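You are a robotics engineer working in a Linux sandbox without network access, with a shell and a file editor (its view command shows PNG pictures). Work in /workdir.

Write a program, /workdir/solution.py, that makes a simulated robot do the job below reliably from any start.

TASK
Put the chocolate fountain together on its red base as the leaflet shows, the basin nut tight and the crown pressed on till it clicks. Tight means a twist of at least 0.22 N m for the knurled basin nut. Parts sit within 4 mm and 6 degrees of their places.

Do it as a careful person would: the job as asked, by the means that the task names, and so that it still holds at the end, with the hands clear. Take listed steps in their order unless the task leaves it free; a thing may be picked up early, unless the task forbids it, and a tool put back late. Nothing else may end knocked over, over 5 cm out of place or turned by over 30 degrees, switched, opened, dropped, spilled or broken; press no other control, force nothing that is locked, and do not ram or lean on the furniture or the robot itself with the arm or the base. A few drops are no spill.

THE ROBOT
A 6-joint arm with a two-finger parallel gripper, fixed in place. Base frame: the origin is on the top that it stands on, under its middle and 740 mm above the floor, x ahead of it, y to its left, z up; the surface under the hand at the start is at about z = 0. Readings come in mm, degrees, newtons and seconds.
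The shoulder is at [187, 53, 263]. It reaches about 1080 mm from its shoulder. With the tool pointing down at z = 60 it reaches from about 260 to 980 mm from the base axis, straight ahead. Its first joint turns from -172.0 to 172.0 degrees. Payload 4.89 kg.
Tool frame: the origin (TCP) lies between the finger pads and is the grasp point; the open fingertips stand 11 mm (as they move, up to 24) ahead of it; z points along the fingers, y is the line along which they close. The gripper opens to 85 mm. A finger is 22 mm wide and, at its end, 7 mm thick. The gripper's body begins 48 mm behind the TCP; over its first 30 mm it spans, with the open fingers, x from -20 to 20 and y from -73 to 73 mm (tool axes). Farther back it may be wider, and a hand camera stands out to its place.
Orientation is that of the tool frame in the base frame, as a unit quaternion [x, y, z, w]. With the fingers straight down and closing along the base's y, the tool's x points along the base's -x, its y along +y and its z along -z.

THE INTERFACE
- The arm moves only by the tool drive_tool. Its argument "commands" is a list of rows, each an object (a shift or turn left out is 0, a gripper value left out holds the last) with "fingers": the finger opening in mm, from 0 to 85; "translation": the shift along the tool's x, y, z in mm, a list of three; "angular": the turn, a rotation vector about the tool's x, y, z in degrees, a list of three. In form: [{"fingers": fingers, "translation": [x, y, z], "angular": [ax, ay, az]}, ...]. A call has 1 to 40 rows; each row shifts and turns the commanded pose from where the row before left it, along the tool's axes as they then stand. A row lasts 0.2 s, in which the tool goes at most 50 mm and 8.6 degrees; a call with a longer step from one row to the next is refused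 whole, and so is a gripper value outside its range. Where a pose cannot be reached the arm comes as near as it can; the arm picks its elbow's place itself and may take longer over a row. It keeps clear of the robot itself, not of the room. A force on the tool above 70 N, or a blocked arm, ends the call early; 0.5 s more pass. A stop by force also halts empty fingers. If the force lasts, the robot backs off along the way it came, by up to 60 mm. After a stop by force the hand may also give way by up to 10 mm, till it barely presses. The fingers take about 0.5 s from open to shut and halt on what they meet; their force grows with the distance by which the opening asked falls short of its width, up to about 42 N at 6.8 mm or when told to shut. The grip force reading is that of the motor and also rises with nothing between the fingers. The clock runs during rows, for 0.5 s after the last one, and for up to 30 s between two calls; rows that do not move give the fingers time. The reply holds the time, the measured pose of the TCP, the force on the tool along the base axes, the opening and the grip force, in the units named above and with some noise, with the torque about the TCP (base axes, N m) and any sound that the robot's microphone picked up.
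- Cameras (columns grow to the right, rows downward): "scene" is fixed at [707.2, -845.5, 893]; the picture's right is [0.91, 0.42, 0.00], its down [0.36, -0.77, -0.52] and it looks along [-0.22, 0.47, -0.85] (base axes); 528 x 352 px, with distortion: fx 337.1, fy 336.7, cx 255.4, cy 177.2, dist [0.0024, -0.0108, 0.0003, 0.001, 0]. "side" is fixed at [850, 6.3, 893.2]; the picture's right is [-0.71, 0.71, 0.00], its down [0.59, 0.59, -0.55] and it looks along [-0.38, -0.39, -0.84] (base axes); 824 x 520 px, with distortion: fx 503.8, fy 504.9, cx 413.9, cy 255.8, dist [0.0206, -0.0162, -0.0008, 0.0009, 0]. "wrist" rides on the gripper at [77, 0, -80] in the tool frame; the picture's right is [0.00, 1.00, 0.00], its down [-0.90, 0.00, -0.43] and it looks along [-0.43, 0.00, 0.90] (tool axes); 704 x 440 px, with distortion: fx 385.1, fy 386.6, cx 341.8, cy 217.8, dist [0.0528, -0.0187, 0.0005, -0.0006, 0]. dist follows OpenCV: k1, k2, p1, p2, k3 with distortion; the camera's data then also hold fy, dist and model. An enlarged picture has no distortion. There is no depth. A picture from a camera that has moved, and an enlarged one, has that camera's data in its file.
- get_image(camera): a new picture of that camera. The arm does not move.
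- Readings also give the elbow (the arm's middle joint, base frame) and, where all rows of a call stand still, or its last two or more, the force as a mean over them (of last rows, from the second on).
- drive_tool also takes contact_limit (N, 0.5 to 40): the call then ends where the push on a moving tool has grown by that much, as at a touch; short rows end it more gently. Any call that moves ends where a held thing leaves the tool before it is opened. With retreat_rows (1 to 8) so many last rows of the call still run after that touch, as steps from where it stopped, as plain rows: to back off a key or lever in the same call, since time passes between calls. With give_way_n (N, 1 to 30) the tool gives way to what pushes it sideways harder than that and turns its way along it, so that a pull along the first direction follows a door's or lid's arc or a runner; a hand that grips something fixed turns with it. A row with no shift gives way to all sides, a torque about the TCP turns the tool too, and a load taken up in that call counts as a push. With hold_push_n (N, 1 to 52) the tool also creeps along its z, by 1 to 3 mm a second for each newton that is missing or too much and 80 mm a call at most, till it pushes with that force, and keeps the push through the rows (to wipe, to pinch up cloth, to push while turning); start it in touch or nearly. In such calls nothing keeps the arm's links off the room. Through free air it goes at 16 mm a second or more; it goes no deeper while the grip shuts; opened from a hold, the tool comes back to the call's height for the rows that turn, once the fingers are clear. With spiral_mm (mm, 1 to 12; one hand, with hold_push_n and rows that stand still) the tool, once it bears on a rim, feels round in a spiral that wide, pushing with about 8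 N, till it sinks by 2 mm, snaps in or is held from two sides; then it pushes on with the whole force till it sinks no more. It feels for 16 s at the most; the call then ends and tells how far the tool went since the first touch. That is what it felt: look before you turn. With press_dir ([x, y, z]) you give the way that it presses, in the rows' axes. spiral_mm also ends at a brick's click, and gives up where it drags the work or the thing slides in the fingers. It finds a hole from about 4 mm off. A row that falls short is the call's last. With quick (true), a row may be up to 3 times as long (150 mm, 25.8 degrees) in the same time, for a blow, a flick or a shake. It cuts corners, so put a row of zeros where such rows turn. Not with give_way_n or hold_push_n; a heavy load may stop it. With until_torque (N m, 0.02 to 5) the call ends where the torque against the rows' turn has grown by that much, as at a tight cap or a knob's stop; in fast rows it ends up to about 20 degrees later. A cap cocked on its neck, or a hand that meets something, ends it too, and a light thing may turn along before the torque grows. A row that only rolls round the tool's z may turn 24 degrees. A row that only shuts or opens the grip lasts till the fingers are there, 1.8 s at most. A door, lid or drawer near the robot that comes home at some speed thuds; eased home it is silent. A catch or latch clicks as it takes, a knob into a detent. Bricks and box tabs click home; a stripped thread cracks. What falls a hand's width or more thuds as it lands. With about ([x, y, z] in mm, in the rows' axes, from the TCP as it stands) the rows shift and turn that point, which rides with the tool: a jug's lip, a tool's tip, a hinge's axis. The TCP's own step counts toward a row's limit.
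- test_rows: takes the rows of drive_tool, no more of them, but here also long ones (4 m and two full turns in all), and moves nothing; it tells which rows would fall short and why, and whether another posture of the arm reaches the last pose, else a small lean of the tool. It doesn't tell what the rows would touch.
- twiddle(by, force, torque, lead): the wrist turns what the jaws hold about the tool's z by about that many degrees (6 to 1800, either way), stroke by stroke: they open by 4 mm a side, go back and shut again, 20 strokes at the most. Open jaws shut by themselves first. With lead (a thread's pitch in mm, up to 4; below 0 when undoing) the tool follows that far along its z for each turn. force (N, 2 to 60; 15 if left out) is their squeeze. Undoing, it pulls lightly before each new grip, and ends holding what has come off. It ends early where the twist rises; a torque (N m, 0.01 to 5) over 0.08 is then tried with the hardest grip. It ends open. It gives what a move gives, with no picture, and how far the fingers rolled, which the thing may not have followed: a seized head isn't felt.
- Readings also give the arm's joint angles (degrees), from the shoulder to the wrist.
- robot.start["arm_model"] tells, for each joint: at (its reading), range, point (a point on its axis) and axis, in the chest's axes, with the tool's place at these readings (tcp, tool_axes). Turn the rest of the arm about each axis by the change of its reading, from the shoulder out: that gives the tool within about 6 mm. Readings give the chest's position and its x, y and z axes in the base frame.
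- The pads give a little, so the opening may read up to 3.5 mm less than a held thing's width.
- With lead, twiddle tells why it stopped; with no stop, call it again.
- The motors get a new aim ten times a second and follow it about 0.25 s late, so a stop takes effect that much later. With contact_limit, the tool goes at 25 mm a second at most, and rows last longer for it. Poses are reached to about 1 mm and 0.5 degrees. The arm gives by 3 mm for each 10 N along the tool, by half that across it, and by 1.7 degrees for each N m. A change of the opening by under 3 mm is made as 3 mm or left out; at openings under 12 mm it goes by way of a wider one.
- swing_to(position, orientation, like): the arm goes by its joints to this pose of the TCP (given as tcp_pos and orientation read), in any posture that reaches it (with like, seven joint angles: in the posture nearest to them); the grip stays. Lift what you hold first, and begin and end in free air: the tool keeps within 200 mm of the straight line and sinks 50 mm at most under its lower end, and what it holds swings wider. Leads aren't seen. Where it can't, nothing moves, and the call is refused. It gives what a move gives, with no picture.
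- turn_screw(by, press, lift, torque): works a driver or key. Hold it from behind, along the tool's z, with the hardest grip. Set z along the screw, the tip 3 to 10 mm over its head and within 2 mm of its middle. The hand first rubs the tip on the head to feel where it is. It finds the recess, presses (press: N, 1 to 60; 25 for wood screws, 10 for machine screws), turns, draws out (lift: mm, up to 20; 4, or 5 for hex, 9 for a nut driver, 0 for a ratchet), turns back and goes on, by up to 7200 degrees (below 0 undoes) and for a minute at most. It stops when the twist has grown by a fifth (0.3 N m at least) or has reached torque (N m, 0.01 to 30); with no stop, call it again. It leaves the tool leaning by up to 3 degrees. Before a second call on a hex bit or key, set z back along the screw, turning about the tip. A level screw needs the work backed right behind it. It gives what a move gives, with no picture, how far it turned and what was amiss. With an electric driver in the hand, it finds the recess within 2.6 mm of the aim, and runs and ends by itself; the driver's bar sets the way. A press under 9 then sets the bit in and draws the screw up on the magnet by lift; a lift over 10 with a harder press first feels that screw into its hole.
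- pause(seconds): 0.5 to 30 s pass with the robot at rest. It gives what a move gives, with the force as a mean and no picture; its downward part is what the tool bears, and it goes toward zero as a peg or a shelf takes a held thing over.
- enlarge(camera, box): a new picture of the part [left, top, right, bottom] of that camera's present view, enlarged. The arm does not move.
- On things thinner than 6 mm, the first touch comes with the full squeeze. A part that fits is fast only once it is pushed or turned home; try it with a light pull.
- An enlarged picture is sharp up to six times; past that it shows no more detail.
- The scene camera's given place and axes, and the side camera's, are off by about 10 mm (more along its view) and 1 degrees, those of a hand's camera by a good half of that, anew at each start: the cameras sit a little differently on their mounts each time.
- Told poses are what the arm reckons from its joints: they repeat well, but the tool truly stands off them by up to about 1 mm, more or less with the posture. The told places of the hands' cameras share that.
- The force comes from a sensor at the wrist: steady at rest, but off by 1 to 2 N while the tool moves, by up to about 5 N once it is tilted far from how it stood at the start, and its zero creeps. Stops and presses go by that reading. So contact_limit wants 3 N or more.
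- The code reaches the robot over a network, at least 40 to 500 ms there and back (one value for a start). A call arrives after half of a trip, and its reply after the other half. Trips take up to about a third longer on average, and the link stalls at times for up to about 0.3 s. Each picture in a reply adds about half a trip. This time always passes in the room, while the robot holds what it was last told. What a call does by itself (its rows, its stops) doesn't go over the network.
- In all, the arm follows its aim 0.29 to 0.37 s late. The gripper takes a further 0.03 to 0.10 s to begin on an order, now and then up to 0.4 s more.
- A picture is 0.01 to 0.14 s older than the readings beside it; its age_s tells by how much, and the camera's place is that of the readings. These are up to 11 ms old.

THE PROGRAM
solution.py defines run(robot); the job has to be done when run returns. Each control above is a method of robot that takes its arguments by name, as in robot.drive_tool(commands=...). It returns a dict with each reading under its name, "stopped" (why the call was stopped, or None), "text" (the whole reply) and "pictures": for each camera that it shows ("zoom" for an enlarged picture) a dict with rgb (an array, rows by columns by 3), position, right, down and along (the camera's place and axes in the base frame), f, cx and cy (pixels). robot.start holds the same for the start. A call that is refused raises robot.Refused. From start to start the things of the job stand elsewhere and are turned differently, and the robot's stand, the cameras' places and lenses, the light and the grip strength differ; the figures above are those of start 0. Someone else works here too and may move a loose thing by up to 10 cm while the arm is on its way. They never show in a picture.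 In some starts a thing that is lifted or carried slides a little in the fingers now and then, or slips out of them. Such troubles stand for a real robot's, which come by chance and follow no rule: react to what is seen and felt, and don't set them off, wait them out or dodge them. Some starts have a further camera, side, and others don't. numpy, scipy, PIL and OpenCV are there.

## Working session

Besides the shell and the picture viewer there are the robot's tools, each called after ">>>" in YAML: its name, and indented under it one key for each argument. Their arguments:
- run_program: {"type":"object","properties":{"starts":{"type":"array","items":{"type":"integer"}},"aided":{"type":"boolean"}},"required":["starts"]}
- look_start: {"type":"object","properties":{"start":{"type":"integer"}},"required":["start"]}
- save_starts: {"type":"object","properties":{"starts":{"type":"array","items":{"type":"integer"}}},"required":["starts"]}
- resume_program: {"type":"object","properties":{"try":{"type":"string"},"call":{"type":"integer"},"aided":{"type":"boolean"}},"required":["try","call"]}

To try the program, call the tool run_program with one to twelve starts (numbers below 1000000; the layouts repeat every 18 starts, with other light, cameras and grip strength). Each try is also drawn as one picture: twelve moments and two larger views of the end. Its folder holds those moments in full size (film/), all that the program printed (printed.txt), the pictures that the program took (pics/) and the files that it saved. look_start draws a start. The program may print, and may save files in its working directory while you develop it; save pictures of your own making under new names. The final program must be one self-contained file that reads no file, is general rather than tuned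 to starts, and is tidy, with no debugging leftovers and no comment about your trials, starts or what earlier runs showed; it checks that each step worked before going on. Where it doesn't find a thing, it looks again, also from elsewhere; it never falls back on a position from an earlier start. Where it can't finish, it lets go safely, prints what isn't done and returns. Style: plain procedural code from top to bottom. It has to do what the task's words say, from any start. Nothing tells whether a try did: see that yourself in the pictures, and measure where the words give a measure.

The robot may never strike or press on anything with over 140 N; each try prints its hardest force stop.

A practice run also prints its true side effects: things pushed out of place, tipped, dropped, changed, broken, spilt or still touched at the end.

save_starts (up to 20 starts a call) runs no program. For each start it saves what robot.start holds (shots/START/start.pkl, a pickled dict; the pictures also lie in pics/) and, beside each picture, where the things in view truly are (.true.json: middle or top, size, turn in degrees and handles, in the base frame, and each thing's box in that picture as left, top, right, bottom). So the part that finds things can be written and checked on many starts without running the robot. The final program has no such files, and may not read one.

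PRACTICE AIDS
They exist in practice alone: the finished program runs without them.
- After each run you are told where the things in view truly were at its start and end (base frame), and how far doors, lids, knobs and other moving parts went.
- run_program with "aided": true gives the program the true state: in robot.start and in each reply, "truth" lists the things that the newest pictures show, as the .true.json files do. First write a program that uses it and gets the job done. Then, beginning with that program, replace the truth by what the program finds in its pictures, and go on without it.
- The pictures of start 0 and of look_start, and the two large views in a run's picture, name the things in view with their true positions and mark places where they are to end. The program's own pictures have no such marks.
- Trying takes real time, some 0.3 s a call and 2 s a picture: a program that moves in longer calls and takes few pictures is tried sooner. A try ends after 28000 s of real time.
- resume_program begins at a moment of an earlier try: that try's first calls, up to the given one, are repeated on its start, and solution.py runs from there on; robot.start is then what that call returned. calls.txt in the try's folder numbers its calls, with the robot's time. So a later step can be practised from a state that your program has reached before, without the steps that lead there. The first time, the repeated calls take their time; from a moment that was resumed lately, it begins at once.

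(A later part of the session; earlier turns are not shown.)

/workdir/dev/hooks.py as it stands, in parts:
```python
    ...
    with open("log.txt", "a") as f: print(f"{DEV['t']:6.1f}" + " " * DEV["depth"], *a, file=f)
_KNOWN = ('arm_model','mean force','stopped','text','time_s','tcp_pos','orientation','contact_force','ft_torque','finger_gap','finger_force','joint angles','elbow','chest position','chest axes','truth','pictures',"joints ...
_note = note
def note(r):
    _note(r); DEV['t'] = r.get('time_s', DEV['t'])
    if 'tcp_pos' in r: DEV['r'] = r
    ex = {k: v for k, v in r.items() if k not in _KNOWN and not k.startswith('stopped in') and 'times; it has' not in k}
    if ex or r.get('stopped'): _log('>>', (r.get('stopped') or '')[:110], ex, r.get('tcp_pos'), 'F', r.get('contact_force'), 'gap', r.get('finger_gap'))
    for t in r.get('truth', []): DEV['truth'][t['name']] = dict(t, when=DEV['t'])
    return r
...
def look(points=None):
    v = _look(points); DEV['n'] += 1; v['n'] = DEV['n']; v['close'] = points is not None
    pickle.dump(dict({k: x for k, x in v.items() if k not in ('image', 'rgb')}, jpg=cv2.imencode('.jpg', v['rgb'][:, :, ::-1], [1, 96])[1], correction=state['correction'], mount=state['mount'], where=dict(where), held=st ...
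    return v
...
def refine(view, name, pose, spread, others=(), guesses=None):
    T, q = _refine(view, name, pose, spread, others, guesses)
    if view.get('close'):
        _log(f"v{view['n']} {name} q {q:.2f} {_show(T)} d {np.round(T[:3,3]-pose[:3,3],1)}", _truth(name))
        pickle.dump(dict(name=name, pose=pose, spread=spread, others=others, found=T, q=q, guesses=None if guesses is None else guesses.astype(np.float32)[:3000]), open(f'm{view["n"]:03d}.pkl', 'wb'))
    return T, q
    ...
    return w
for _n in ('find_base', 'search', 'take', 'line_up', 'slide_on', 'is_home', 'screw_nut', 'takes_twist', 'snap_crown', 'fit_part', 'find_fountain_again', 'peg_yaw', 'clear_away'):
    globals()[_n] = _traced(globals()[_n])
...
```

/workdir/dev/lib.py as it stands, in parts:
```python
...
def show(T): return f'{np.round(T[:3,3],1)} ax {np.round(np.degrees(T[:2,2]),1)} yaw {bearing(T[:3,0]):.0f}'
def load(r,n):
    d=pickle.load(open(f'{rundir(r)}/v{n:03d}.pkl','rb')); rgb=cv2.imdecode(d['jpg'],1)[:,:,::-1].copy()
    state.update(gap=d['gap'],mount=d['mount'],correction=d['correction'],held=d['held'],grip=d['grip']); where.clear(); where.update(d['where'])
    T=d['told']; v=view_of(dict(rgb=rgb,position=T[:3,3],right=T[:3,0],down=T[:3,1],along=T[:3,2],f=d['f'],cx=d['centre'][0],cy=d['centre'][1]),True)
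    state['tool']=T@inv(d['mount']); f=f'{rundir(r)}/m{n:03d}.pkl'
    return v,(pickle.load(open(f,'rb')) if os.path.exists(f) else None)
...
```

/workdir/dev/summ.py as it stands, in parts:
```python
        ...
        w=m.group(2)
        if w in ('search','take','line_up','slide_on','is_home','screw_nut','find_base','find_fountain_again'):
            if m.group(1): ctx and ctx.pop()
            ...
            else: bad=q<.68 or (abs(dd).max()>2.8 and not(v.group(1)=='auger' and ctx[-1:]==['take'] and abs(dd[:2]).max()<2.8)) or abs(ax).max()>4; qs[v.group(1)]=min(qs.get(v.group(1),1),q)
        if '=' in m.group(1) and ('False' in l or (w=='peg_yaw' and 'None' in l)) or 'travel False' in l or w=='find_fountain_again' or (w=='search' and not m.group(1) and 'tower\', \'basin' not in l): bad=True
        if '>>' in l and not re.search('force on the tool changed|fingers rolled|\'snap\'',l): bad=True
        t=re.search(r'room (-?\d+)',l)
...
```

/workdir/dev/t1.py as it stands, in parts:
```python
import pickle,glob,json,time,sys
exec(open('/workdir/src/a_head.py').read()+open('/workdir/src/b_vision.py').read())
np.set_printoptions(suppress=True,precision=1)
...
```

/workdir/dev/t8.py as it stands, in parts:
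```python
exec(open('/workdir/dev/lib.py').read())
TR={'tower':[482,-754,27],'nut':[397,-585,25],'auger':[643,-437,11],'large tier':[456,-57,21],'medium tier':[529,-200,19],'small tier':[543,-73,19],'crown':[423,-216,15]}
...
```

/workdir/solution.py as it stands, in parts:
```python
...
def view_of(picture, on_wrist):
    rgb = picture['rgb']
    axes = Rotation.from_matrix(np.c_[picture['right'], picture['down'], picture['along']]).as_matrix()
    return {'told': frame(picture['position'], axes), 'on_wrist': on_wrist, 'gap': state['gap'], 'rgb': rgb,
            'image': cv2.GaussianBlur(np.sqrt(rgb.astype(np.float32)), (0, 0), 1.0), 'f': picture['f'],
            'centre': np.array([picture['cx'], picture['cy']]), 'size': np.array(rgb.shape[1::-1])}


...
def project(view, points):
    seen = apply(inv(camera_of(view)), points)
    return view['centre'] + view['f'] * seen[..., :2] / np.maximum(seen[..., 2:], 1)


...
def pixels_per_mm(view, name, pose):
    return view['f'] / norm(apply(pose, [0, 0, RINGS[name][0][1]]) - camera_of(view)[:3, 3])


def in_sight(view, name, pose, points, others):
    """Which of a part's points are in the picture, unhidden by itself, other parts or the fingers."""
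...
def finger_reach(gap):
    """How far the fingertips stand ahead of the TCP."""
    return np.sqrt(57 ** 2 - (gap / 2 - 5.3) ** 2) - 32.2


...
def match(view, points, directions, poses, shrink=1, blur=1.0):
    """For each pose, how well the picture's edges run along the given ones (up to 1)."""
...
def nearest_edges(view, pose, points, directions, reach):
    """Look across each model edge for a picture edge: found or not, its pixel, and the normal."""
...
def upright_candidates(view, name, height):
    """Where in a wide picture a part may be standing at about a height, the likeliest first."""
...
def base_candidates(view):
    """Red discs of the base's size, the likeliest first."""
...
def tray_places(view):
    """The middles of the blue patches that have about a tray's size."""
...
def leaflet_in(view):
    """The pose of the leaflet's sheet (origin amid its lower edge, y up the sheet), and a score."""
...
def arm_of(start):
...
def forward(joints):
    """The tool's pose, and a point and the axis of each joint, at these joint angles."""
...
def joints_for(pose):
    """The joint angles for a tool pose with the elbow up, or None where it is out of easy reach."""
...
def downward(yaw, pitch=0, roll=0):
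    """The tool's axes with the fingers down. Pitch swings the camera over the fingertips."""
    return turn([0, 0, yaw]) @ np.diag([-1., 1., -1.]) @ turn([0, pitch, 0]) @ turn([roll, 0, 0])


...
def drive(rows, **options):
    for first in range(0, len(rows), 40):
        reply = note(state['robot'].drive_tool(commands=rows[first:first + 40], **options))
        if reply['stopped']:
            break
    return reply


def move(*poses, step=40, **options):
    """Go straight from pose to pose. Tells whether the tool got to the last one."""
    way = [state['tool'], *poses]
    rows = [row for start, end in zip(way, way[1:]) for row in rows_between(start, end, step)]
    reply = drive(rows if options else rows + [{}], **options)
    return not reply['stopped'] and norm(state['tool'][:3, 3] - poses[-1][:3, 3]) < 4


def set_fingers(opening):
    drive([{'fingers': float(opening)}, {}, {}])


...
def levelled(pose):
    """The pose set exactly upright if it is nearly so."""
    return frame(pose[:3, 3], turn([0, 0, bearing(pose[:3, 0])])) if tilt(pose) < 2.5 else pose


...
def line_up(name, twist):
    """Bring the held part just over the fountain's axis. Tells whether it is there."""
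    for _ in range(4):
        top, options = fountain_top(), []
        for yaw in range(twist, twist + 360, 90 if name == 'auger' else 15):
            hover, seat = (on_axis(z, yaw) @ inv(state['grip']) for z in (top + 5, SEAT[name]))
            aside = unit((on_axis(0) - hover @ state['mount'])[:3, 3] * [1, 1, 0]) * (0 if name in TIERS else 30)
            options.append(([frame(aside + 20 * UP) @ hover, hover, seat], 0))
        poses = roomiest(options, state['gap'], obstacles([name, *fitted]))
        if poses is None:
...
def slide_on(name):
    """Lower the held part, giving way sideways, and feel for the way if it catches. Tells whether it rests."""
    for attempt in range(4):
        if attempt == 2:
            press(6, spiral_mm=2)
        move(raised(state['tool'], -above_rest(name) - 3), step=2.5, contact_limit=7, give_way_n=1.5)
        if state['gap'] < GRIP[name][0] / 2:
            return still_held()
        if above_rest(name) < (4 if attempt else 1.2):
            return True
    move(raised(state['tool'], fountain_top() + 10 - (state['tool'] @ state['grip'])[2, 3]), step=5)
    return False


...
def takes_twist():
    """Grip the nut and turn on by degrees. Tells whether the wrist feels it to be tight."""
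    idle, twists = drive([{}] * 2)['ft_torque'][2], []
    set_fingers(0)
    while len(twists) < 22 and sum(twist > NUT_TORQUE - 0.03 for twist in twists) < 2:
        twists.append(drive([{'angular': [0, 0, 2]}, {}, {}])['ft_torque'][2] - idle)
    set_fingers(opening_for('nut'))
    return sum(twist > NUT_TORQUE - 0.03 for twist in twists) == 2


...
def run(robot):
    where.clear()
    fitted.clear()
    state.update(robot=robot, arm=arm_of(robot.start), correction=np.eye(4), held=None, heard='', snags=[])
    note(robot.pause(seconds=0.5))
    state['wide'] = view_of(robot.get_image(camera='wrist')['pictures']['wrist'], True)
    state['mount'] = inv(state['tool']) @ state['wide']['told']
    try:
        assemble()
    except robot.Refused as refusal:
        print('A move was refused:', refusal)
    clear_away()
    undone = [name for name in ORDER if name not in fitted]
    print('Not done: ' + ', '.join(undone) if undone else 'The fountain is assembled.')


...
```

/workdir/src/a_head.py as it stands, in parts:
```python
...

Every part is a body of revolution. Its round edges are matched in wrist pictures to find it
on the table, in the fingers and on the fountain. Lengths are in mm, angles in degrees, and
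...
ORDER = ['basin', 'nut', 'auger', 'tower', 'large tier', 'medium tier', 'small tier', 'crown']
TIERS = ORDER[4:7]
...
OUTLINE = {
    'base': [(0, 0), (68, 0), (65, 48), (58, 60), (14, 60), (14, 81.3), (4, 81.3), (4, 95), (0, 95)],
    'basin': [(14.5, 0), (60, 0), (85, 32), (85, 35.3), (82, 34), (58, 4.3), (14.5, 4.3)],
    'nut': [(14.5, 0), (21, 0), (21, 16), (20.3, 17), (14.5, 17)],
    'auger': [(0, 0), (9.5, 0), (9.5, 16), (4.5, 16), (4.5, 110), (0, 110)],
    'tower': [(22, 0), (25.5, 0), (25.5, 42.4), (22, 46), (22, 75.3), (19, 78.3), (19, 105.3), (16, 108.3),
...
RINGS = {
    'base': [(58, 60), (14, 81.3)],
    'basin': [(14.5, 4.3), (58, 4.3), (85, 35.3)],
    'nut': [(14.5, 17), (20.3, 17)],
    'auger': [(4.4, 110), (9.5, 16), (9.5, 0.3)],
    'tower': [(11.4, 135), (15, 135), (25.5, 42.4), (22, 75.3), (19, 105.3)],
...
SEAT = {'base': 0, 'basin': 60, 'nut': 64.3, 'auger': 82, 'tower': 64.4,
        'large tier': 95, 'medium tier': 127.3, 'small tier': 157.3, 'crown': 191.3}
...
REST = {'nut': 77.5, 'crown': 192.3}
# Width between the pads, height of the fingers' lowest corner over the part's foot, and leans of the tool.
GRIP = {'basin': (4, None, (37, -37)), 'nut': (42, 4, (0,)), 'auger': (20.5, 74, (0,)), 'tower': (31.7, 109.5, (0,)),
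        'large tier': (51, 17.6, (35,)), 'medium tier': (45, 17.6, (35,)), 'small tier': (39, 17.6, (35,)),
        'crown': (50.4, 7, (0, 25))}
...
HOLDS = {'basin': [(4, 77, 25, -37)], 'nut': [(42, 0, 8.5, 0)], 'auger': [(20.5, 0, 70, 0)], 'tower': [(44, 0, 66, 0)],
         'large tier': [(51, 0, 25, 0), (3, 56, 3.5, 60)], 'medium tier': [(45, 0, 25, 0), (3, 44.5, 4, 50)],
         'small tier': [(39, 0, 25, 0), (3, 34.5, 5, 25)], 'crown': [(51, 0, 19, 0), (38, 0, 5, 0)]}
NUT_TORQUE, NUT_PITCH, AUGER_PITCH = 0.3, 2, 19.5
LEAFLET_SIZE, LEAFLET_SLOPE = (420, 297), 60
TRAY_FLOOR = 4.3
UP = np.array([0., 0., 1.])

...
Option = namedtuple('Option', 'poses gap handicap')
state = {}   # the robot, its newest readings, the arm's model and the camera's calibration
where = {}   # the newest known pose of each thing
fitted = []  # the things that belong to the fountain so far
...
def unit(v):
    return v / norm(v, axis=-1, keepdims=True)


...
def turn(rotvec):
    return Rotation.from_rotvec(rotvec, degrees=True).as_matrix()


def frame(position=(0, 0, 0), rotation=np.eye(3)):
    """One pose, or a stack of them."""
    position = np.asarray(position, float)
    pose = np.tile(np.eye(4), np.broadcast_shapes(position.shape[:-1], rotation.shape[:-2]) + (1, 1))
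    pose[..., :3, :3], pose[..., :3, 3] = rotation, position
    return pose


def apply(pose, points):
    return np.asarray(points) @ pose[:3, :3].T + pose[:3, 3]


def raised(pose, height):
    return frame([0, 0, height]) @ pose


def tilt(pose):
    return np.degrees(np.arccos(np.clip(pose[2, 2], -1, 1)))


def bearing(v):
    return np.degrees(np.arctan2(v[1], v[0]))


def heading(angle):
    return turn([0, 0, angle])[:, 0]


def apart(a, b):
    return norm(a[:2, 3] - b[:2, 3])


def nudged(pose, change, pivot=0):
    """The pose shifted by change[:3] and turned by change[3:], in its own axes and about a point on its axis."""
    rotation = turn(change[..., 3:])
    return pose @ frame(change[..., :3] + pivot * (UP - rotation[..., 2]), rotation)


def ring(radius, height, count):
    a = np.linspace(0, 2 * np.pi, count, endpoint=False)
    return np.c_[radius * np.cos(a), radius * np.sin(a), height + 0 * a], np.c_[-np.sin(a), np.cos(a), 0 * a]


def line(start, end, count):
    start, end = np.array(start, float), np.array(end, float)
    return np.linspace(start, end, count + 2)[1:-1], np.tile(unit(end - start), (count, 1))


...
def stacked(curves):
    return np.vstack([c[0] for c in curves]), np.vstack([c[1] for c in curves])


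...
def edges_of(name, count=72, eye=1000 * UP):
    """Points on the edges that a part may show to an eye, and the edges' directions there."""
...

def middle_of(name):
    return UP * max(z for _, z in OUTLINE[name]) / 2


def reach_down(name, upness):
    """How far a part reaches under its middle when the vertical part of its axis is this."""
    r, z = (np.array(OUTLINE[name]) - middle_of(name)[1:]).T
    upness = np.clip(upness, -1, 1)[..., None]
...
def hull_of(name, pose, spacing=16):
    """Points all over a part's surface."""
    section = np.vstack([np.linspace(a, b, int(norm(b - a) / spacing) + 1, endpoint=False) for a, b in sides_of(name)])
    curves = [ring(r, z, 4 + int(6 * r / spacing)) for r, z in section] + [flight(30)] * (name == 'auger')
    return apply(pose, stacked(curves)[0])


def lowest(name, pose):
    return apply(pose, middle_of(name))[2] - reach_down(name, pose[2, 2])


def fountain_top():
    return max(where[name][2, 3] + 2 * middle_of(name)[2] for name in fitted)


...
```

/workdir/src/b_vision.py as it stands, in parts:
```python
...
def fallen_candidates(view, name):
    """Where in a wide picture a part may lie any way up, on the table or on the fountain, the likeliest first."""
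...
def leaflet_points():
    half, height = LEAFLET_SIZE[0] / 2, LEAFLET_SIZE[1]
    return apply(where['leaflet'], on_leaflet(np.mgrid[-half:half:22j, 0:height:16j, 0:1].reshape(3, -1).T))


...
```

```bash
cd /workdir && cat > src/d_room.py <<'EOF'
# ---------------------------------------------------------------- room to move

def obstacles(skip=(), wary=False):
    """Points on the things around. When wary, also on the room round them, as they may have been moved."""
    points = [leaflet_points() if 'leaflet' in where else np.full((1, 3), 1e4)]
    for name in OUTLINE:
        if name in where and name not in skip:
            hull, foot = hull_of(name, where[name]), where[name][:3, 3] * [1, 1, 0]
            points += [hull] + [foot + ring(r, hull[:, 2].max(), 12)[0] for r in (45, 90, radius_of(name) + 90) * wary]
    return np.vstack(points)


def hand_boxes(gap):
    """Middles and half sizes of the boxes that enclose the hand's half with y > 0: two for the finger, then the body."""
    side, tip = gap / 2, finger_reach(gap)
    return np.array([[0, side + 4, tip - 12, 11, 4, 12], [0, side + 10, tip - 44, 14, 10, 22],
                     [0, 0, -63, 20, side + 31, 15], [0, 0, -120, 43, 43, 45],
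                     [-45, 0, -88, 22, 22, 22], [68, 0, -92, 27, 16, 16]])


def hand_bottoms(pose, gap):
    """The height of the lowest corner of each of the hand's boxes."""
    boxes, up = hand_boxes(gap), pose[2, :3]
    return pose[2, 3] + boxes[:, :3] @ [up[0], -abs(up[1]), up[2]] - boxes[:, 3:] @ abs(up)


def distance_to_hand(pose, gap, points):
    local = apply(inv(pose), points)
    local[:, 1] = abs(local[:, 1])
    return min(norm(np.maximum(abs(local - box[:3]) - box[3:], 0), axis=1).min() for box in hand_boxes(gap))


def distance_to_rod(points, start, end):
    along = np.clip((points - start) @ (end - start) / max(norm(end - start) ** 2, 1), 0, 1)
    return norm(points - start - along[:, None] * (end - start), axis=1).min()


def room(pose, gap, points):
    """The least distance from the hand, the arm and what it holds to anything else; -1000 if out of reach."""
    joints = joints_for(pose)
    if joints is None:
        return -1000
    _, (hub, shoulder, elbow, forearm_end, wrist, _), axes = forward(joints)
    upper_end = elbow + axes[1] * (axes[1] @ (shoulder - elbow))
    neck = apply(pose, [0, 0, apply(inv(pose), wrist)[2]])
    chain = [shoulder, upper_end, elbow, forearm_end, wrist, neck, apply(pose, [0, 0, -120])]
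    gaps = [distance_to_rod(points, a, b) - radius for a, b, radius in zip(chain, chain[1:], (55, 55, 45, 45, 45, 42))]
    gaps += [min(forearm_end[2], wrist[2], neck[2]) - 60 - TRAY_RIM, hand_bottoms(pose, gap)[2:].min() - TRAY_RIM]
    hand = apply(pose, [[0, 0, 0], [80, 0, -90], [0, 0, -120], [0, 0, -240]])
    trunk = [hub * [1, 1, 0], hub, shoulder, upper_end]
    gaps += [distance_to_rod(hand, a, b) - 110 for a, b in zip(trunk, trunk[1:])]
    gaps.append(distance_to_hand(pose, gap, points))
    if state['held']:
        radius, middle = radius_of(state['held']), middle_of(state['held'])
        local = apply(inv(pose @ state['grip']), points) - middle
        beyond = np.c_[np.hypot(local[:, 0], local[:, 1]) - radius, abs(local[:, 2]) - middle[2]]
        gaps.append(norm(np.maximum(beyond, 0), axis=1).min())
    return min(gaps)


def roomiest(options, points):
    """The option with the most room for the least handicap and turning, or None if none has any room."""
    best, best_score = None, -np.inf
    for option in sorted(options, key=lambda option: option.handicap):
        if AMPLE_ROOM - option.handicap < best_score:
            break
        least = min(AMPLE_ROOM, *(room(pose, option.gap, points) for pose in option.poses))
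        if least > 0:
            score = least - option.handicap - 0.03 * abs(joints_for(option.poses[0]) - state['joints']).max()
            if score > best_score:
                best, best_score = option, score
    return best


def highest_over(pose, height):
    """The pose raised to a height, or as near to it as the arm reaches."""
    for rise in np.arange(height - pose[2, 3], 0, -20):
        if joints_for(raised(pose, rise + 10)) is not None:
            return raised(pose, rise)
    return pose


def crossing(start, end):
    """Poses on the straight line between two, turning as the joints would."""
    first, last = (state['joints'] if joints is None else joints for joints in map(joints_for, (start, end)))
    shift = end[:3, 3] - start[:3, 3]
    count = 1 + int(max(abs(last - first).max() / 30, norm(shift) / 60))
    return [frame(start[:3, 3] + share * shift, forward(first + share * (last - first))[0][:3, :3])
            for share in np.arange(1, count) / count] + [end]


def travel(goal):
    """Go up, across and down to a pose, high enough to clear everything. Tells whether the tool got there."""
    points, best, least_cost = obstacles([state['held']], wary=True), None, np.inf
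    for height in range(180, 481, 30):
        start = highest_over(state['tool'], height)
        way = [start] + crossing(start, highest_over(goal, height))
        lacking = sum(max(0, AMPLE_ROOM - room(pose, state['gap'], points)) ** 2 for pose in way)
        if lacking + height / 3 < least_cost:
            best, least_cost = way, lacking + height / 3
        if lacking < 10:
            break
    return move(*best, goal, step=30 if state['held'] else 45)


def go_and_face(target, distance, yaws=range(0, 360, 30), pitches=(10, -10, 30)):
    """Bring the hand's camera to a free place from which it looks at a point. Tells whether it is there."""
    eye = apply(state['mount'], [0, 0, distance])
    option = roomiest([Option([frame(target - downward(yaw, pitch) @ eye, downward(yaw, pitch))], 85, 3 * rank)
                       for rank, pitch in enumerate(pitches) for yaw in yaws], obstacles([state['held']]))
    return option is not None and travel(option.poses[0])


def yaws_from_here(*swings):
    return bearing(state['tool'][:3, 1]) - 90 + np.array(swings)


EOF
python3 - <<'EOF'
import re
p='/workdir/src/a_head.py'; s=open(p).read()
s=s.replace("TRAY_FLOOR = 4.3\n","TRAY_FLOOR, TRAY_RIM = 4.3, 14\nAMPLE_ROOM = 35\n")
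s=s.replace('''def middle_of(name):
    return UP * max(z for _, z in OUTLINE[name]) / 2
''','''def middle_of(name):
    return UP * max(z for _, z in OUTLINE[name]) / 2


def radius_of(name):
    return max(r for r, _ in OUTLINE[name])
''')
s=s.replace('''def tilt(pose):
    return np.degrees(np.arccos(np.clip(pose[2, 2], -1, 1)))
''','''def angle_between(a, b):
    return np.degrees(np.arccos(np.clip(a @ b, -1, 1)))


def tilt(pose):
    return angle_between(pose[:3, 2], UP)
''')
open(p,'w').write(s)
EOF
cat > src/e_find.py <<'EOF'
# ---------------------------------------------------------------- finding things

def look(points=None):
    """A wrist picture, enlarged round the points if any are given."""
    size = state['wide']['size']
    middle, half = size / 2, size / 2
    if points is not None:
        pixels = project(dict(state['wide'], told=state['tool'] @ state['mount']), points)
        half = size / 2 * np.clip(((np.ptp(pixels, axis=0) + 16) / size).max(), 0.17, 1)
        middle = np.clip((pixels.min(0) + pixels.max(0)) / 2, half, size - half)
    reply = note(state['robot'].enlarge(camera='wrist', box=np.r_[middle - half, middle + half].tolist()))
    view = view_of(reply['pictures']['zoom'], True)
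    state['tool'] = view['told'] @ inv(state['mount'])
    return view


def fixed_views():
    """Undistorted pictures of the cameras in the room."""
    return [view_of(state['robot'].enlarge(camera=camera, box=box)['pictures']['zoom'], False)
            for camera, box in state['cameras'].items()]


def others_than(name):
    poses = dict(where)
    if state['held']:
        poses[state['held']] = state['tool'] @ state['grip']
    return [(other, pose) for other, pose in poses.items() if other in OUTLINE and other != name]


def measure(name, pose, slack, guesses=None):
    """Look closely at a part that should be near a pose. Gives its pose, or None if it is not there."""
    hull = hull_of(name, pose)
    view = look(np.vstack([hull + shift for shift in ring(slack[0], 0, 4)[0]]))
    found, quality = refine(view, name, pose, slack, others_than(name), guesses)
    return found if quality > 0.6 else None


def find_standing(wide, name):
    """Look for a part that stands on the table in a wide picture. Tells whether it was found."""
    tried = [refine(wide, name, pose, (4, 2, 0), others_than(name)) for pose, _ in upright_candidates(wide, name, 0)]
    for pose, quality in sorted(tried, key=lambda result: -result[1])[:2]:
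        pose = measure(name, pose, (3, 3, 0.5)) if quality > 0.5 else None
        if pose is not None:
            where[name] = pose
            state['places'].setdefault(name, pose[:3, 3])
            return True
    return False


def find_fallen(wide, name):
    """Look for a part that lies any way up in a wide picture, and make sure of it from nearer by."""
    for pose in [measure(name, pose, (4, 4, 6)) for pose, _ in fallen_candidates(wide, name)]:
        if pose is not None and go_and_face(apply(pose, middle_of(name)), 260, yaws_from_here(-90, -60, 60, 90)):
            pose = measure(name, pose, (6, 6, 8))
            if pose is not None:
                where[name] = pose
                return True
    return False


def places_to_search(names):
    yield from [where[name][:3, 3] * [1, 1, 0] for name in names if name in where]
    for view in fixed_views()[:1]:
        yield from tray_places(view)
    yield from apply(where['base'], ring(280, 0, 8)[0])
    yield where['base'][:3, 3]


def search(names):
    """Look for parts from above, and see anew where their neighbours are. Tells whether all were found."""
    missing = list(names)
    for place in places_to_search(names):
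        if go_and_face(place, 420):
            wide = look()
            for name in ORDER:
                nearby = name in where and name not in fitted and apart(where[name], frame(place)) < 170
                if (nearby or name in missing) and find_standing(wide, name) and name in missing:
                    missing.remove(name)
            if not missing or len(names) == 1 and find_fallen(wide, names[0]):
                return True
    return False


def calibrate(pose, views):
    """Solve for the camera's error on its mount and for the base's place, from views all round the base."""
    points, directions = edges_of('base', 120)

    def adopt(x):
        state['correction'] = frame(x[:3], turn(x[3:6]))
        return frame([x[6], x[7], 0]) @ pose

    def misses(x):
        base = adopt(x)
        return np.concatenate([((project(view, apply(base, seen)) - pixels) * normals).sum(1) * 3 / reach
                               for view, seen, pixels, normals, reach in matches] + [x[:6] / [5, 5, 5, 0.5, 0.5, 0.5]])

    x, matches = np.zeros(8), []
    for reach_mm in (None, 1.5, 0.8, 0.5):
        base, matches = adopt(x), []
        for view in views:
            near = base if reach_mm else refine(view, 'base', base, (20, 10, 0))[0]
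            seen = in_sight(view, 'base', near, points, [])
            reach = max(2, (reach_mm or 1.5) * pixels_per_mm(view, 'base', near))
            found, pixels, normals = nearest_edges(view, near, points[seen], directions[seen], reach)
            matches.append((view, points[seen][found], pixels[found], normals[found], reach))
        result = least_squares(misses, x, loss='cauchy' if reach_mm else 'soft_l1')
        x = result.x
    return adopt(x), np.mean(abs(result.fun) < 1.2)


def calibrate_on_base():
    """Go round the base and calibrate the hand's camera on it. Tells whether all views agree."""
    nearer = base_candidates(look()) if go_and_face(where['base'][:3, 3], 420) else []
    if not nearer:
        return False
    base = where['base'] = nearer[0][0]
    middle, views = apply(base, [0, 0, 60]), []
    for swing, distance in ((-90, 240), (0, 300), (90, 240), (0, 200)):
        if go_and_face(middle, distance, bearing(middle) + swing + np.array([-15, -35, 5]), (0, 15)):
            views.append(look(apply(base, ring(80, 60, 12)[0])))
    if len(views) < 3:
        return False
    where['base'], quality = calibrate(base, views)
    return quality > 0.7


def find_base():
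    """Find the base and the leaflet with the cameras in the room, then the base with the hand's camera."""
    views = fixed_views()
    candidates = [candidate for view in views for candidate in base_candidates(view)]
    for pose, _ in sorted(candidates, key=lambda candidate: -candidate[1]):
        where['base'], state['correction'] = pose, np.eye(4)
        where['leaflet'] = max((leaflet_in(view) for view in views), key=lambda result: result[1])[0]
        if calibrate_on_base():
            return True
    return False


def on_axis(height, yaw=0):
    """An upright pose on the fountain's axis."""
    return raised(where['base'], height) @ frame(rotation=turn([0, 0, yaw]))


def place_fountain(point):
    for name in fitted:
        where[name] = frame([point[0], point[1], SEAT[name]], where['base'][:3, :3])


def follow_fountain(slack=6):
    """Measure the fountain's axis on its uppermost guiding part. Tells whether it was there."""
    guide = [name for name in fitted if name in ('base', 'basin', 'nut', 'tower')][-1]
    seen = measure(guide, where[guide], (slack, 1.5, 0.2))
    if seen is not None:
        place_fountain(apply(seen, [0, 0, RINGS[guide][0][1]]))
    return seen is not None


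def find_fountain():
    """Look for the fountain from above and from all round its last place. Tells whether it was found."""
    last, widest = where['base'][:3, 3], 'basin' if 'basin' in fitted else 'base'
    for shift in [np.zeros(3), *ring(120, 0, 4)[0]]:
        if go_and_face(last + shift + 60 * UP, 400):
            wide = look()
            candidates = base_candidates(wide) if widest == 'base' else upright_candidates(wide, widest, SEAT[widest])
            for pose, _ in candidates:
                place_fountain(pose[:3, 3])
                seen = measure(widest, where[widest], (25, 1.5, 0))
                place_fountain(last if seen is None else seen[:3, 3])
                if seen is not None:
                    return True
    return False


def follow_peg():
    """Measure how the square drive peg on the base is turned. Tells whether it shows."""
    corners = 3.9 * np.array([[1, 1], [-1, 1], [-1, -1], [1, -1]])
    sides = stacked([line((*a, 94.7), (*b, 94.7), 8) for a, b in zip(corners, np.roll(corners, 1, 0))])
    view = look(apply(where['base'], ring(12, 92, 8)[0]))
    x, y, yaw = np.mgrid[-1.5:1.6:0.15, -1.5:1.6:0.15, 0:90:1].reshape(3, -1)
    poses = frame(where['base'][:3, 3] + np.c_[x, y, 0 * x], turn(yaw[:, None] * UP))
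    scores = match(view, *sides, poses, 1, 1.5)
    if scores.max() > 0.4:
        where['base'] = frame(where['base'][:3, 3], poses[scores.argmax(), :3, :3])
    return scores.max() > 0.4


def see_on_fountain(name, slant=1):
    """Measure a part that sits at any height on the fountain's axis. Tells whether it was there."""
    heights = np.arange(SEAT[name] - 1, max(fountain_top(), SEAT[name] + 2), 0.5)
    yaw = bearing((inv(where['base']) @ where[name])[:3, 0])
    seen = measure(name, on_axis(max(where[name][2, 3], SEAT[name]), yaw), (1.3 + slant / 5, 1.5, slant),
                   np.array([on_axis(z, yaw) for z in heights]))
    if seen is not None:
        where[name] = seen
    return seen is not None


def find_on_fountain(name):
    """Look for a part on the fountain's axis from aside, and from other sides if it doesn't show."""
    target = on_axis(SEAT[name] + RINGS[name][0][1] / 2)[:3, 3]
    for swings in (range(0, 360, 30), (60, 90, 120), (60, 90, 120)):
        if go_and_face(target, 260, yaws_from_here(*swings), (-12, 0)):
            if see_on_fountain(name) or see_on_fountain(name, slant=12):
                return True
    return False


def locate(name):
    """Find out where a part is now, on the fountain or anywhere else."""
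    if name in where and apart(where[name], where['base']) < 90 and find_fountain() and find_on_fountain(name):
        return True
    return search([name])


EOF
cat > src/f_job.py <<'EOF'
# ---------------------------------------------------------------- handling the parts

def backed_off(tool):
    """The tool drawn back so far that its open fingers are clear of a part."""
    return tool @ frame([0, 0, -55])


def levelled(pose):
    """The pose set exactly upright if it is nearly so."""
    return frame(pose[:3, 3], turn([0, 0, bearing(pose[:3, 0])])) if tilt(pose) < 2.5 else pose


def held_pose():
    return state['tool'] @ state['grip']


def grasps_of(name, part):
    """The ways to grip a standing part so that it can be put on the fountain."""
    width, height, leans = GRIP[name]
    for lean, yaw in product(leans, range(0, 360, 15)):
        sine, cosine = np.sin(np.radians(lean)), np.cos(np.radians(lean))
        if name == 'basin':
            grasp = frame(83.5 * np.sign(lean) * heading(yaw + 90) + height * UP, downward(yaw, 0, lean))
            yield Option([backed_off(part @ grasp), part @ grasp], width + 12, 0)
        else:
            tcp = 12 * sine * heading(yaw) + (height + finger_reach(width) * cosine + 11 * sine) * UP
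            grasp = frame(tcp, downward(yaw, lean))
            yield Option([backed_off(part @ grasp), part @ grasp], width + SPARE_OPENING, lean / 2)


def holds_of(name, part):
    """The ways to grip a fallen part. Those with which it can be stood up straightest have the least handicap."""
    hull, floor = hull_of(name, part, 4), min(lowest(name, part), TRAY_FLOOR)
    for hold, yaw, swivel, depth in product(HOLDS[name], range(0, 360, 15), range(0, 360, 10), (12, 7, 3)):
        width, radius, height, slope = hold
        axes = downward(yaw, 0, slope) @ turn([0, swivel, 0])
        grasp = part @ frame(radius * heading(yaw - 90) + height * UP + (depth - finger_reach(width)) * axes[:, 2], axes)
        lean, gap = angle_between(grasp[:3, 2], -UP), width + SPARE_OPENING
        if lean < 72 and hand_bottoms(grasp, width).min() > floor + 1 and distance_to_hand(grasp, gap, hull) > 1:
            slant_left = max(0, angle_between(axes[:, 2], -UP) - 45 - height / 3)
            yield Option([backed_off(grasp), grasp], gap, slant_left + lean / 10 - depth)


def fingers_empty():
    return state['gap'] < (state['opening'] - SPARE_OPENING) / 2 or state['gap'] < 0.4


def release():
    """Note that the part is out of the hand, and open the fingers."""
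    name, state['held'] = state['held'], None
    where[name] = held_pose()
    set_fingers(state['opening'])


def sits_well():
    """Measure how the part sits in the fingers now. Tells whether that is about as it was gripped."""
    name = state['held']
    drive([{}])
    if fingers_empty():
        release()
        where[name] = raised(where[name], TRAY_FLOOR - lowest(name, where[name]))
        return False
    seen = measure(name, held_pose(), (2, 3, 2))
    if seen is None:
        slides = np.random.default_rng(1).uniform(-1, 1, (30000, 6)) * [10, 0, 14, 12 * (name == 'basin'), 25, 0]
        seen = measure(name, held_pose(), (3, 3, 3), nudged(state['tool'], slides) @ state['grip'])
    if seen is None:
        return False
    state['grip'] = inv(state['tool']) @ seen
    slide = state['grip'] @ inv(state['first grip'])
    return norm(slide[:3, 3]) < 12 and angle_between(state['grip'][:3, 2], state['first grip'][:3, 2]) < 10


def take(name):
    """Grip a part where it was last seen and lift it. Tells whether it sits well in the hand."""
    part, touched = levelled(where[name]), False
    ways = grasps_of if tilt(part) < STANDING else holds_of
    option = roomiest(ways(name, part), np.vstack([obstacles([name]), *state['snags']]))
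    if option is None:
        return False
    grasp, state['opening'] = inv(part) @ option.poses[1], option.gap
    set_fingers(option.gap)
    if not travel(option.poses[0]):
        return False
    for slack, tolerance in ((8, 0), (4, 1.2), (4, 2), (4, 3)):
        seen = measure(name, where[name], (slack, 4, 2))
        if seen is None:
            break
        where[name] = seen
        part = frame(seen[:3, 3], turn(np.degrees(np.cross(part[:3, 2], levelled(seen)[:3, 2]))) @ part[:3, :3])
        miss = norm((part @ grasp - state['tool'])[:3, 3])
        if miss < tolerance + 2 * touched:
            state['held'], state['heard'] = name, ''
            state['grip'] = state['first grip'] = inv(state['tool']) @ seen
            set_fingers(0)
            over_fountain = fountain_top() + 10 - lowest(name, seen) if apart(seen, where['base']) < 30 else 0
            move(raised(state['tool'], max(35, over_fountain)), step=8)
            return sits_well()
        if touched:
            tips = np.array([[0, 1, 0], [0, -1, 0]]) * (option.gap / 2 + 4) + [0, 0, finger_reach(option.gap)]
            state['snags'].append(apply(state['tool'], tips))
            break
        if miss > 15:
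            move(backed_off(part @ grasp))
        touched = not move(part @ grasp, step=5, contact_limit=7)
    move(backed_off(state['tool']), step=15)
    return False


def let_go():
    release()
    move(backed_off(state['tool']), step=15)


def set_down():
    """Stand the held part on a free place, as upright as the hand can, and let go of it."""
    name, axis, options = state['held'], state['grip'][:3, 2], []
    spots = [(spot, 10 * (other != name)) for other, spot in state['places'].items()
             if other != 'auger' and radius_of(other) >= radius_of(name)]
    lean, hinge = angle_between(axis, -UP), unit(np.cross(axis, -UP) + [1e-6, 0, 0])
    for slant, yaw in product(np.arange(0, lean + 1, 8), range(0, 360, 20)):
        tool = frame(rotation=downward(yaw) @ turn((lean - slant) * hinge))
        bottom = min(lowest(name, tool @ state['grip']), hand_bottoms(tool, state['opening'])[0])
        for spot, handicap in spots:
            down = frame((spot - apply(tool @ state['grip'], middle_of(name))) * [1, 1, 0] + (spot[2] - bottom) * UP)
            options.append(Option([raised(down @ tool, 30), down @ tool], state['opening'], handicap + 3 * slant))
    option = roomiest(options, obstacles([name]))
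    if option is not None:
        travel(option.poses[0])
    if not fingers_empty():
        move(raised(state['tool'], -lowest(name, held_pose()) - 2), step=3, contact_limit=6)
    let_go()


# ---------------------------------------------------------------- building the fountain

def line_up(name, twist):
    """Bring the held part just over the fountain's axis. Tells whether it is there."""
    top, options = fountain_top(), []
    for yaw in range(twist, twist + 360, 90 if name == 'auger' else 15):
        hover, seat = (on_axis(z, yaw) @ inv(state['grip']) for z in (top + 5, SEAT[name]))
        aside = unit((on_axis(0) - hover @ state['mount'])[:3, 3] * [1, 1, 0]) * (0 if name in TIERS else 30)
        options.append(Option([frame(aside + 20 * UP) @ hover, hover, seat], state['gap'], 0))
    option = roomiest(options, obstacles([name, *fitted]))
    if option is None:
        return False
    wanted = bearing((option.poses[1] @ state['grip'])[:3, 0])
    if not (travel(option.poses[0]) and sits_well()):
        return False
    if not follow_fountain() or name == 'auger' and not follow_peg():
        find_fountain()
        return False
    yaw = wanted - bearing(where['base'][:3, 0])
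    goal = on_axis(top + 5, twist + 90 * round((yaw - twist) / 90) if name == 'auger' else yaw)
    for share in (1, 0.7, 0.5, 0.5):
        hover = frame((1 - share) * (held_pose() - goal)[:3, 3]) @ goal @ inv(state['grip'])
        if joints_for(hover) is None or not (move(hover, step=8) and sits_well()):
            return False
        miss = inv(goal) @ held_pose()
        if norm(miss[:2, 3]) < 0.9 and tilt(miss) < 1 and abs(bearing(miss[:3, 0])) < 2.5:
            return True
    return False


def above_rest(name):
    return held_pose()[2, 3] - REST.get(name, SEAT[name])


def press(newtons, **options):
    drive([{}] * 5, hold_push_n=newtons, press_dir=(-UP @ state['tool'][:3, :3]).tolist(), **options)


def slide_on(name):
    """Lower the held part, giving way sideways, and feel for the way if it catches. Tells whether it rests."""
    for attempt in range(4):
        if attempt == 2:
            press(6, spiral_mm=2)
        met_nothing = move(raised(state['tool'], -above_rest(name) - 7), step=2.5, contact_limit=7, give_way_n=1.5)
        if met_nothing or fingers_empty():
            break
        if above_rest(name) < (4 if attempt else 1.2):
            return True
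    move(raised(state['tool'], fountain_top() + 10 - held_pose()[2, 3]), step=5)
    return False


def put_on(name):
    """Carry the held part to the fountain and let it down on it. Tells whether it rests there."""
    for twist in (0, 0, 5, -5, 10, -10):
        if line_up(name, twist) and slide_on(name):
            return True
        if not (state['held'] and sits_well()):
            break
    return False


def takes_twist():
    """Grip the nut and turn on by degrees. Tells whether the wrist feels it to be tight."""
    idle, twists = drive([{}] * 2)['ft_torque'][2], []
    set_fingers(0)
    while len(twists) < 22 and sum(twist > NUT_TORQUE - 0.03 for twist in twists) < 2:
        twists.append(drive([{'angular': [0, 0, 2]}, {}, {}])['ft_torque'][2] - idle)
    set_fingers(GRIP['nut'][0] + SPARE_OPENING)
    return sum(twist > NUT_TORQUE - 0.03 for twist in twists) == 2


def over_nut():
    return frame(where['nut'][:3, 3] + 26 * UP, downward(bearing(where['nut'][:3, 3]) + 30))


def screw_nut():
    """Run the nut down its thread, centring the hand anew every two turns. Tells whether it is tight."""
    set_fingers(GRIP['nut'][0] + SPARE_OPENING)
    stalled = tight = False
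    if not travel(backed_off(over_nut())):
        return False
    for _ in range(9):
        if not see_on_fountain('nut'):
            break
        place_fountain(where['nut'][:3, 3])
        move(*crossing(state['tool'], over_nut()), step=8)
        tight = stalled and takes_twist()
        if tight:
            break
        reply = note(state['robot'].twiddle(by=720, force=20, torque=NUT_TORQUE, lead=NUT_PITCH))
        where['nut'] = raised(where['nut'], -reply.get('fingers rolled', 0) / 360 * NUT_PITCH)
        stalled = bool(reply['stopped'])
    move(backed_off(state['tool']), step=15)
    return tight


def snap_crown():
    """Press on the crown's rim with both fingertips. Tells whether it has clicked."""
    gap, rim = 43, 2 * middle_of('crown')[2]
    poses = [frame(on_axis(SEAT['crown'] + rim + finger_reach(gap))[:3, 3], downward(yaw)) for yaw in range(0, 360, 15)]
    option = roomiest([Option([raised(pose, 20), pose], gap, 0) for pose in poses], obstacles(['crown', *fitted]))
    set_fingers(gap)
    if option is None or not (travel(option.poses[0]) and see_on_fountain('crown')):
        return False
    touch = frame(where['crown'][:3, 3] + (rim + finger_reach(gap)) * UP, state['tool'][:3, :3])
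    move(raised(touch, 6), step=5)
    move(raised(touch, -3), step=2, contact_limit=4)
    for newtons in (14, 22, 32):
        if 'snap' not in state['heard']:
            press(newtons)
    move(backed_off(state['tool']), step=15)
    return 'snap' in state['heard']


def sits_on_axis(name, highest):
    """Whether a part was last seen upright on the fountain's axis, between its seat and a height."""
    pose = where[name]
    return SEAT[name] - 2.5 < pose[2, 3] < highest + 2.5 and tilt(pose) < 3 and apart(pose, where['base']) < 3.5


def bring(name):
    """Fetch a part and leave it resting on the fountain. A fallen one is only stood up. Tells whether it rests."""
    standing = tilt(where[name]) < STANDING
    rests = take(name) and standing and put_on(name)
    if rests:
        let_go()
    elif state['held']:
        set_down()
    return rests


def fit_part(name):
    """Find a part, put it on the fountain, make it fast and check it, starting over where a step fails."""
    for _ in range(10):
        if not locate(name):
            return False
        if sits_on_axis(name, REST.get(name, SEAT[name])) or bring(name):
            fast = screw_nut() if name == 'nut' else snap_crown() if name == 'crown' else True
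            if fast and find_on_fountain(name) and sits_on_axis(name, SEAT[name]):
                return True
    return False


def assemble():
    move(highest_over(state['tool'], 350))
    if not (find_base() or find_base()):
        return
    fitted.append('base')
    search(ORDER)
    for name in ORDER:
        if not fit_part(name):
            return
        fitted.append(name)
        place_fountain(where['base'][:3, 3])
        state['snags'].clear()


def run(robot):
    where.clear()
    fitted.clear()
    cameras = {camera: [0, 0, *picture['rgb'].shape[1::-1]]
               for camera, picture in robot.start['pictures'].items() if camera != 'wrist'}
    state.update(robot=robot, arm=arm_of(robot.start), cameras=cameras, correction=np.eye(4),
                 held=None, heard='', places={}, snags=[])
    note(robot.pause(seconds=0.5))
    state['wide'] = view_of(robot.get_image(camera='wrist')['pictures']['wrist'], True)
    state['mount'] = inv(state['tool']) @ state['wide']['told']
    try:
        assemble()
    except robot.Refused as refusal:
        print('A move was refused:', refusal)
    if state['held']:
        set_down()
    move(highest_over(state['tool'], 360))
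    undone = [name for name in ORDER if name not in fitted]
    print('Not done: ' + ', '.join(undone) if undone else 'The fountain is assembled.')
EOF
python3 - <<'EOF'
p='/workdir/src/a_head.py'; s=open(p).read()
s=s.replace("AMPLE_ROOM = 35\n","AMPLE_ROOM, SPARE_OPENING = 35, 17\nSTANDING = 20  # a part that is tilted by less counts as standing\n")
s=s.replace("'basin': (4, None, (37, -37))","'basin': (4, 35, (37, -37))")
open(p,'w').write(s)
p='/workdir/dev/hooks.py'; s=open(p).read()
s=s.replace("('find_base', 'search', 'take', 'line_up', 'slide_on', 'is_home', 'screw_nut', 'takes_twist', 'snap_crown', 'fit_part', 'find_fountain_again', 'peg_yaw', 'clear_away')","('find_base', 'search', 'take', 'line_up', 'slide_on', 'find_on_fountain', 'screw_nut', 'takes_twist', 'snap_crown', 'fit_part', 'find_fountain', 'follow_peg', 'set_down', 'find_fallen')")
s=s.replace("where=dict(where), held","where=dict(where), fitted=list(fitted), places=dict(state['places']), held")
open(p,'w').write(s)
p='/workdir/dev/summ.py'; s=open(p).read()
s=s.replace("('search','take','line_up','slide_on','is_home','screw_nut','find_base','find_fountain_again')","('search','take','line_up','slide_on','find_on_fountain','screw_nut','find_base','find_fountain','snap_crown','set_down','find_fallen')")
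s=s.replace("or (w=='peg_yaw' and 'None' in l)) or 'travel False' in l or w=='find_fountain_again' or (w=='search' and not m.group(1) and 'tower\\', \\'basin' not in l): bad=True",") or 'travel False' in l or w in ('find_fountain','set_down','find_fallen'): bad=True")
open(p,'w').write(s)
p='/workdir/dev/lib.py'; s=open(p).read()
s=s.replace("where.update(d['where'])","where.update(d['where']); fitted[:]=d.get('fitted',['base'])")
open(p,'w').write(s)
EOF
grep -n "find_fountain" dev/summ.py | cut -c1-200; dev/build.sh; awk 'length>120{print FILENAME": "FNR}' src/*.py; python3 -m pyflakes solution.py 2>&1 | head
```

```text
11:        if w in ('search','take','line_up','slide_on','find_on_fountain','screw_nut','find_base','find_fountain','snap_crown','set_down','find_fallen'):
19:        if '=' in m.group(1) and ('False' in l ) or 'travel False' in l or w in ('find_fountain','set_down','find_fallen'): bad=True
1338 solution.py
src/b_vision.py: 183
src/d_room.py: 14
src/f_job.py: 37
python3.13: No module named pyflakes
```

>>> run_program:
  starts: [29,34,28]
  aided: true

```text
start 29: the program ran to its end; ended at 608 s after 281 calls; force stops 0; side effects: none; picture: runs/019_start29/film.png
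truly, at the start (base frame, mm): fountain base middle [457.0, -412.0, 48.0], turned -145.0 degrees; fountain basin middle [519.0, -679.0, 22.0], turned 84.0 degrees; fountain auger middle [382.0, -660.0, 59.0], turned 84.0 degrees; fountain tower middle [379.0, -745.0, 72.0], turned 84.0 degrees; large fountain tier middle [430.0, -54.0, 19.0], turned 87.0 degrees; medium fountain tier middle [561.0, -192.0, 19.0], turned -96.0 degrees; small fountain tier middle [562.0, -63.0, 19.0], turned 158.0 degrees; knurled basin nut middle [398.0, -581.0, 13.0], turned 84.0 degrees; fountain crown middle [414.0, -203.0, 15.0], turned -15.0 degrees; tier draining tray middle [487.0, -112.0, 6.0], turned 87.0 degrees
truly, at the end (base frame, mm): fountain base middle [456.0, -410.0, 48.0], turned -145.0 degrees; fountain basin middle [456.0, -411.0, 78.0], turned 68.0 degrees; fountain auger middle [456.0, -410.0, 137.0], turned 125.0 degrees; fountain tower middle [456.0, -411.0, 132.0], turned 74.0 degrees; large fountain tier middle [456.0, -411.0, 110.0], turned 63.0 degrees; medium fountain tier middle [456.0, -411.0, 142.0], turned -106.0 degrees; small fountain tier middle [456.0, -411.0, 172.0], turned 134.0 degrees; knurled basin nut middle [456.0, -410.0, 72.0], turned 73.0 degrees; fountain crown middle [456.0, -411.0, 202.0], turned 5.0 degrees; chocolate fountain leaflet middle [177.0, -429.0, 133.0], turned 87.0 degrees; basin draining tray middle [479.0, -675.0, 7.0], turned 84.0 degrees
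The fountain is assembled.

start 34: the program ran to its end; ended at 609 s after 296 calls; force stops 0; side effects: none; picture: runs/019_start34/film.png
truly, at the start (base frame, mm): fountain base middle [452.0, -408.0, 48.0], turned -151.0 degrees; fountain basin middle [525.0, -666.0, 22.0], turned 88.0 degrees; fountain auger middle [388.0, -656.0, 59.0], turned 88.0 degrees; fountain tower middle [390.0, -741.0, 72.0], turned 88.0 degrees; large fountain tier middle [398.0, -55.0, 19.0], turned 95.0 degrees; medium fountain tier middle [556.0, -179.0, 19.0], turned 177.0 degrees; small fountain tier middle [541.0, -28.0, 19.0], turned 95.0 degrees; knurled basin nut middle [399.0, -576.0, 13.0], turned 88.0 degrees; fountain crown middle [372.0, -175.0, 15.0], turned -96.0 degrees; tier draining tray middle [463.0, -105.0, 6.0], turned 95.0 degrees
truly, at the end (base frame, mm): fountain base middle [450.0, -404.0, 48.0], turned -151.0 degrees; fountain basin middle [450.0, -404.0, 78.0], turned 76.0 degrees; fountain auger middle [450.0, -405.0, 137.0], turned 119.0 degrees; fountain tower middle [451.0, -404.0, 132.0], turned 71.0 degrees; large fountain tier middle [451.0, -404.0, 110.0], turned 78.0 degrees; medium fountain tier middle [450.0, -404.0, 142.0], turned 160.0 degrees; small fountain tier middle [451.0, -404.0, 172.0], turned 64.0 degrees; knurled basin nut middle [450.0, -404.0, 72.0], turned 90.0 degrees; fountain crown middle [451.0, -404.0, 202.0], turned -67.0 degrees; chocolate fountain leaflet middle [175.0, -489.0, 133.0], turned 96.0 degrees; basin draining tray middle [485.0, -665.0, 7.0], turned 88.0 degrees
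The fountain is assembled.

start 28: the program ran to its end; ended at 624 s after 289 calls; force stops 0; side effects: none; picture: runs/019_start28/film.png
truly, at the start (base frame, mm): fountain base middle [412.0, -463.0, 48.0], turned -8.0 degrees; fountain basin middle [457.0, -738.0, 22.0], turned 95.0 degrees; fountain auger middle [319.0, -746.0, 59.0], turned 95.0 degrees; fountain tower middle [333.0, -830.0, 72.0], turned 95.0 degrees; large fountain tier middle [394.0, -148.0, 19.0], turned 86.0 degrees; medium fountain tier middle [515.0, -276.0, 19.0], turned 86.0 degrees; small fountain tier middle [539.0, -142.0, 19.0], turned 86.0 degrees; knurled basin nut middle [320.0, -665.0, 13.0], turned 95.0 degrees; fountain crown middle [419.0, -284.0, 15.0], turned 15.0 degrees; tier draining tray middle [450.0, -207.0, 6.0], turned 86.0 degrees
truly, at the end (base frame, mm): fountain base middle [411.0, -461.0, 48.0], turned -9.0 degrees; fountain basin middle [411.0, -461.0, 78.0], turned 81.0 degrees; fountain auger middle [411.0, -461.0, 137.0], turned 81.0 degrees; fountain tower middle [411.0, -462.0, 132.0], turned 66.0 degrees; large fountain tier middle [411.0, -462.0, 110.0], turned 79.0 degrees; medium fountain tier middle [411.0, -462.0, 142.0], turned 80.0 degrees; small fountain tier middle [411.0, -462.0, 172.0], turned 62.0 degrees; knurled basin nut middle [411.0, -461.0, 72.0], turned 112.0 degrees; fountain crown middle [411.0, -462.0, 202.0], turned 36.0 degrees; chocolate fountain leaflet middle [138.0, -443.0, 133.0], turned 86.0 degrees; tier draining tray middle [450.0, -207.0, 6.0], turned 86.0 degrees
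The fountain is assembled.
```

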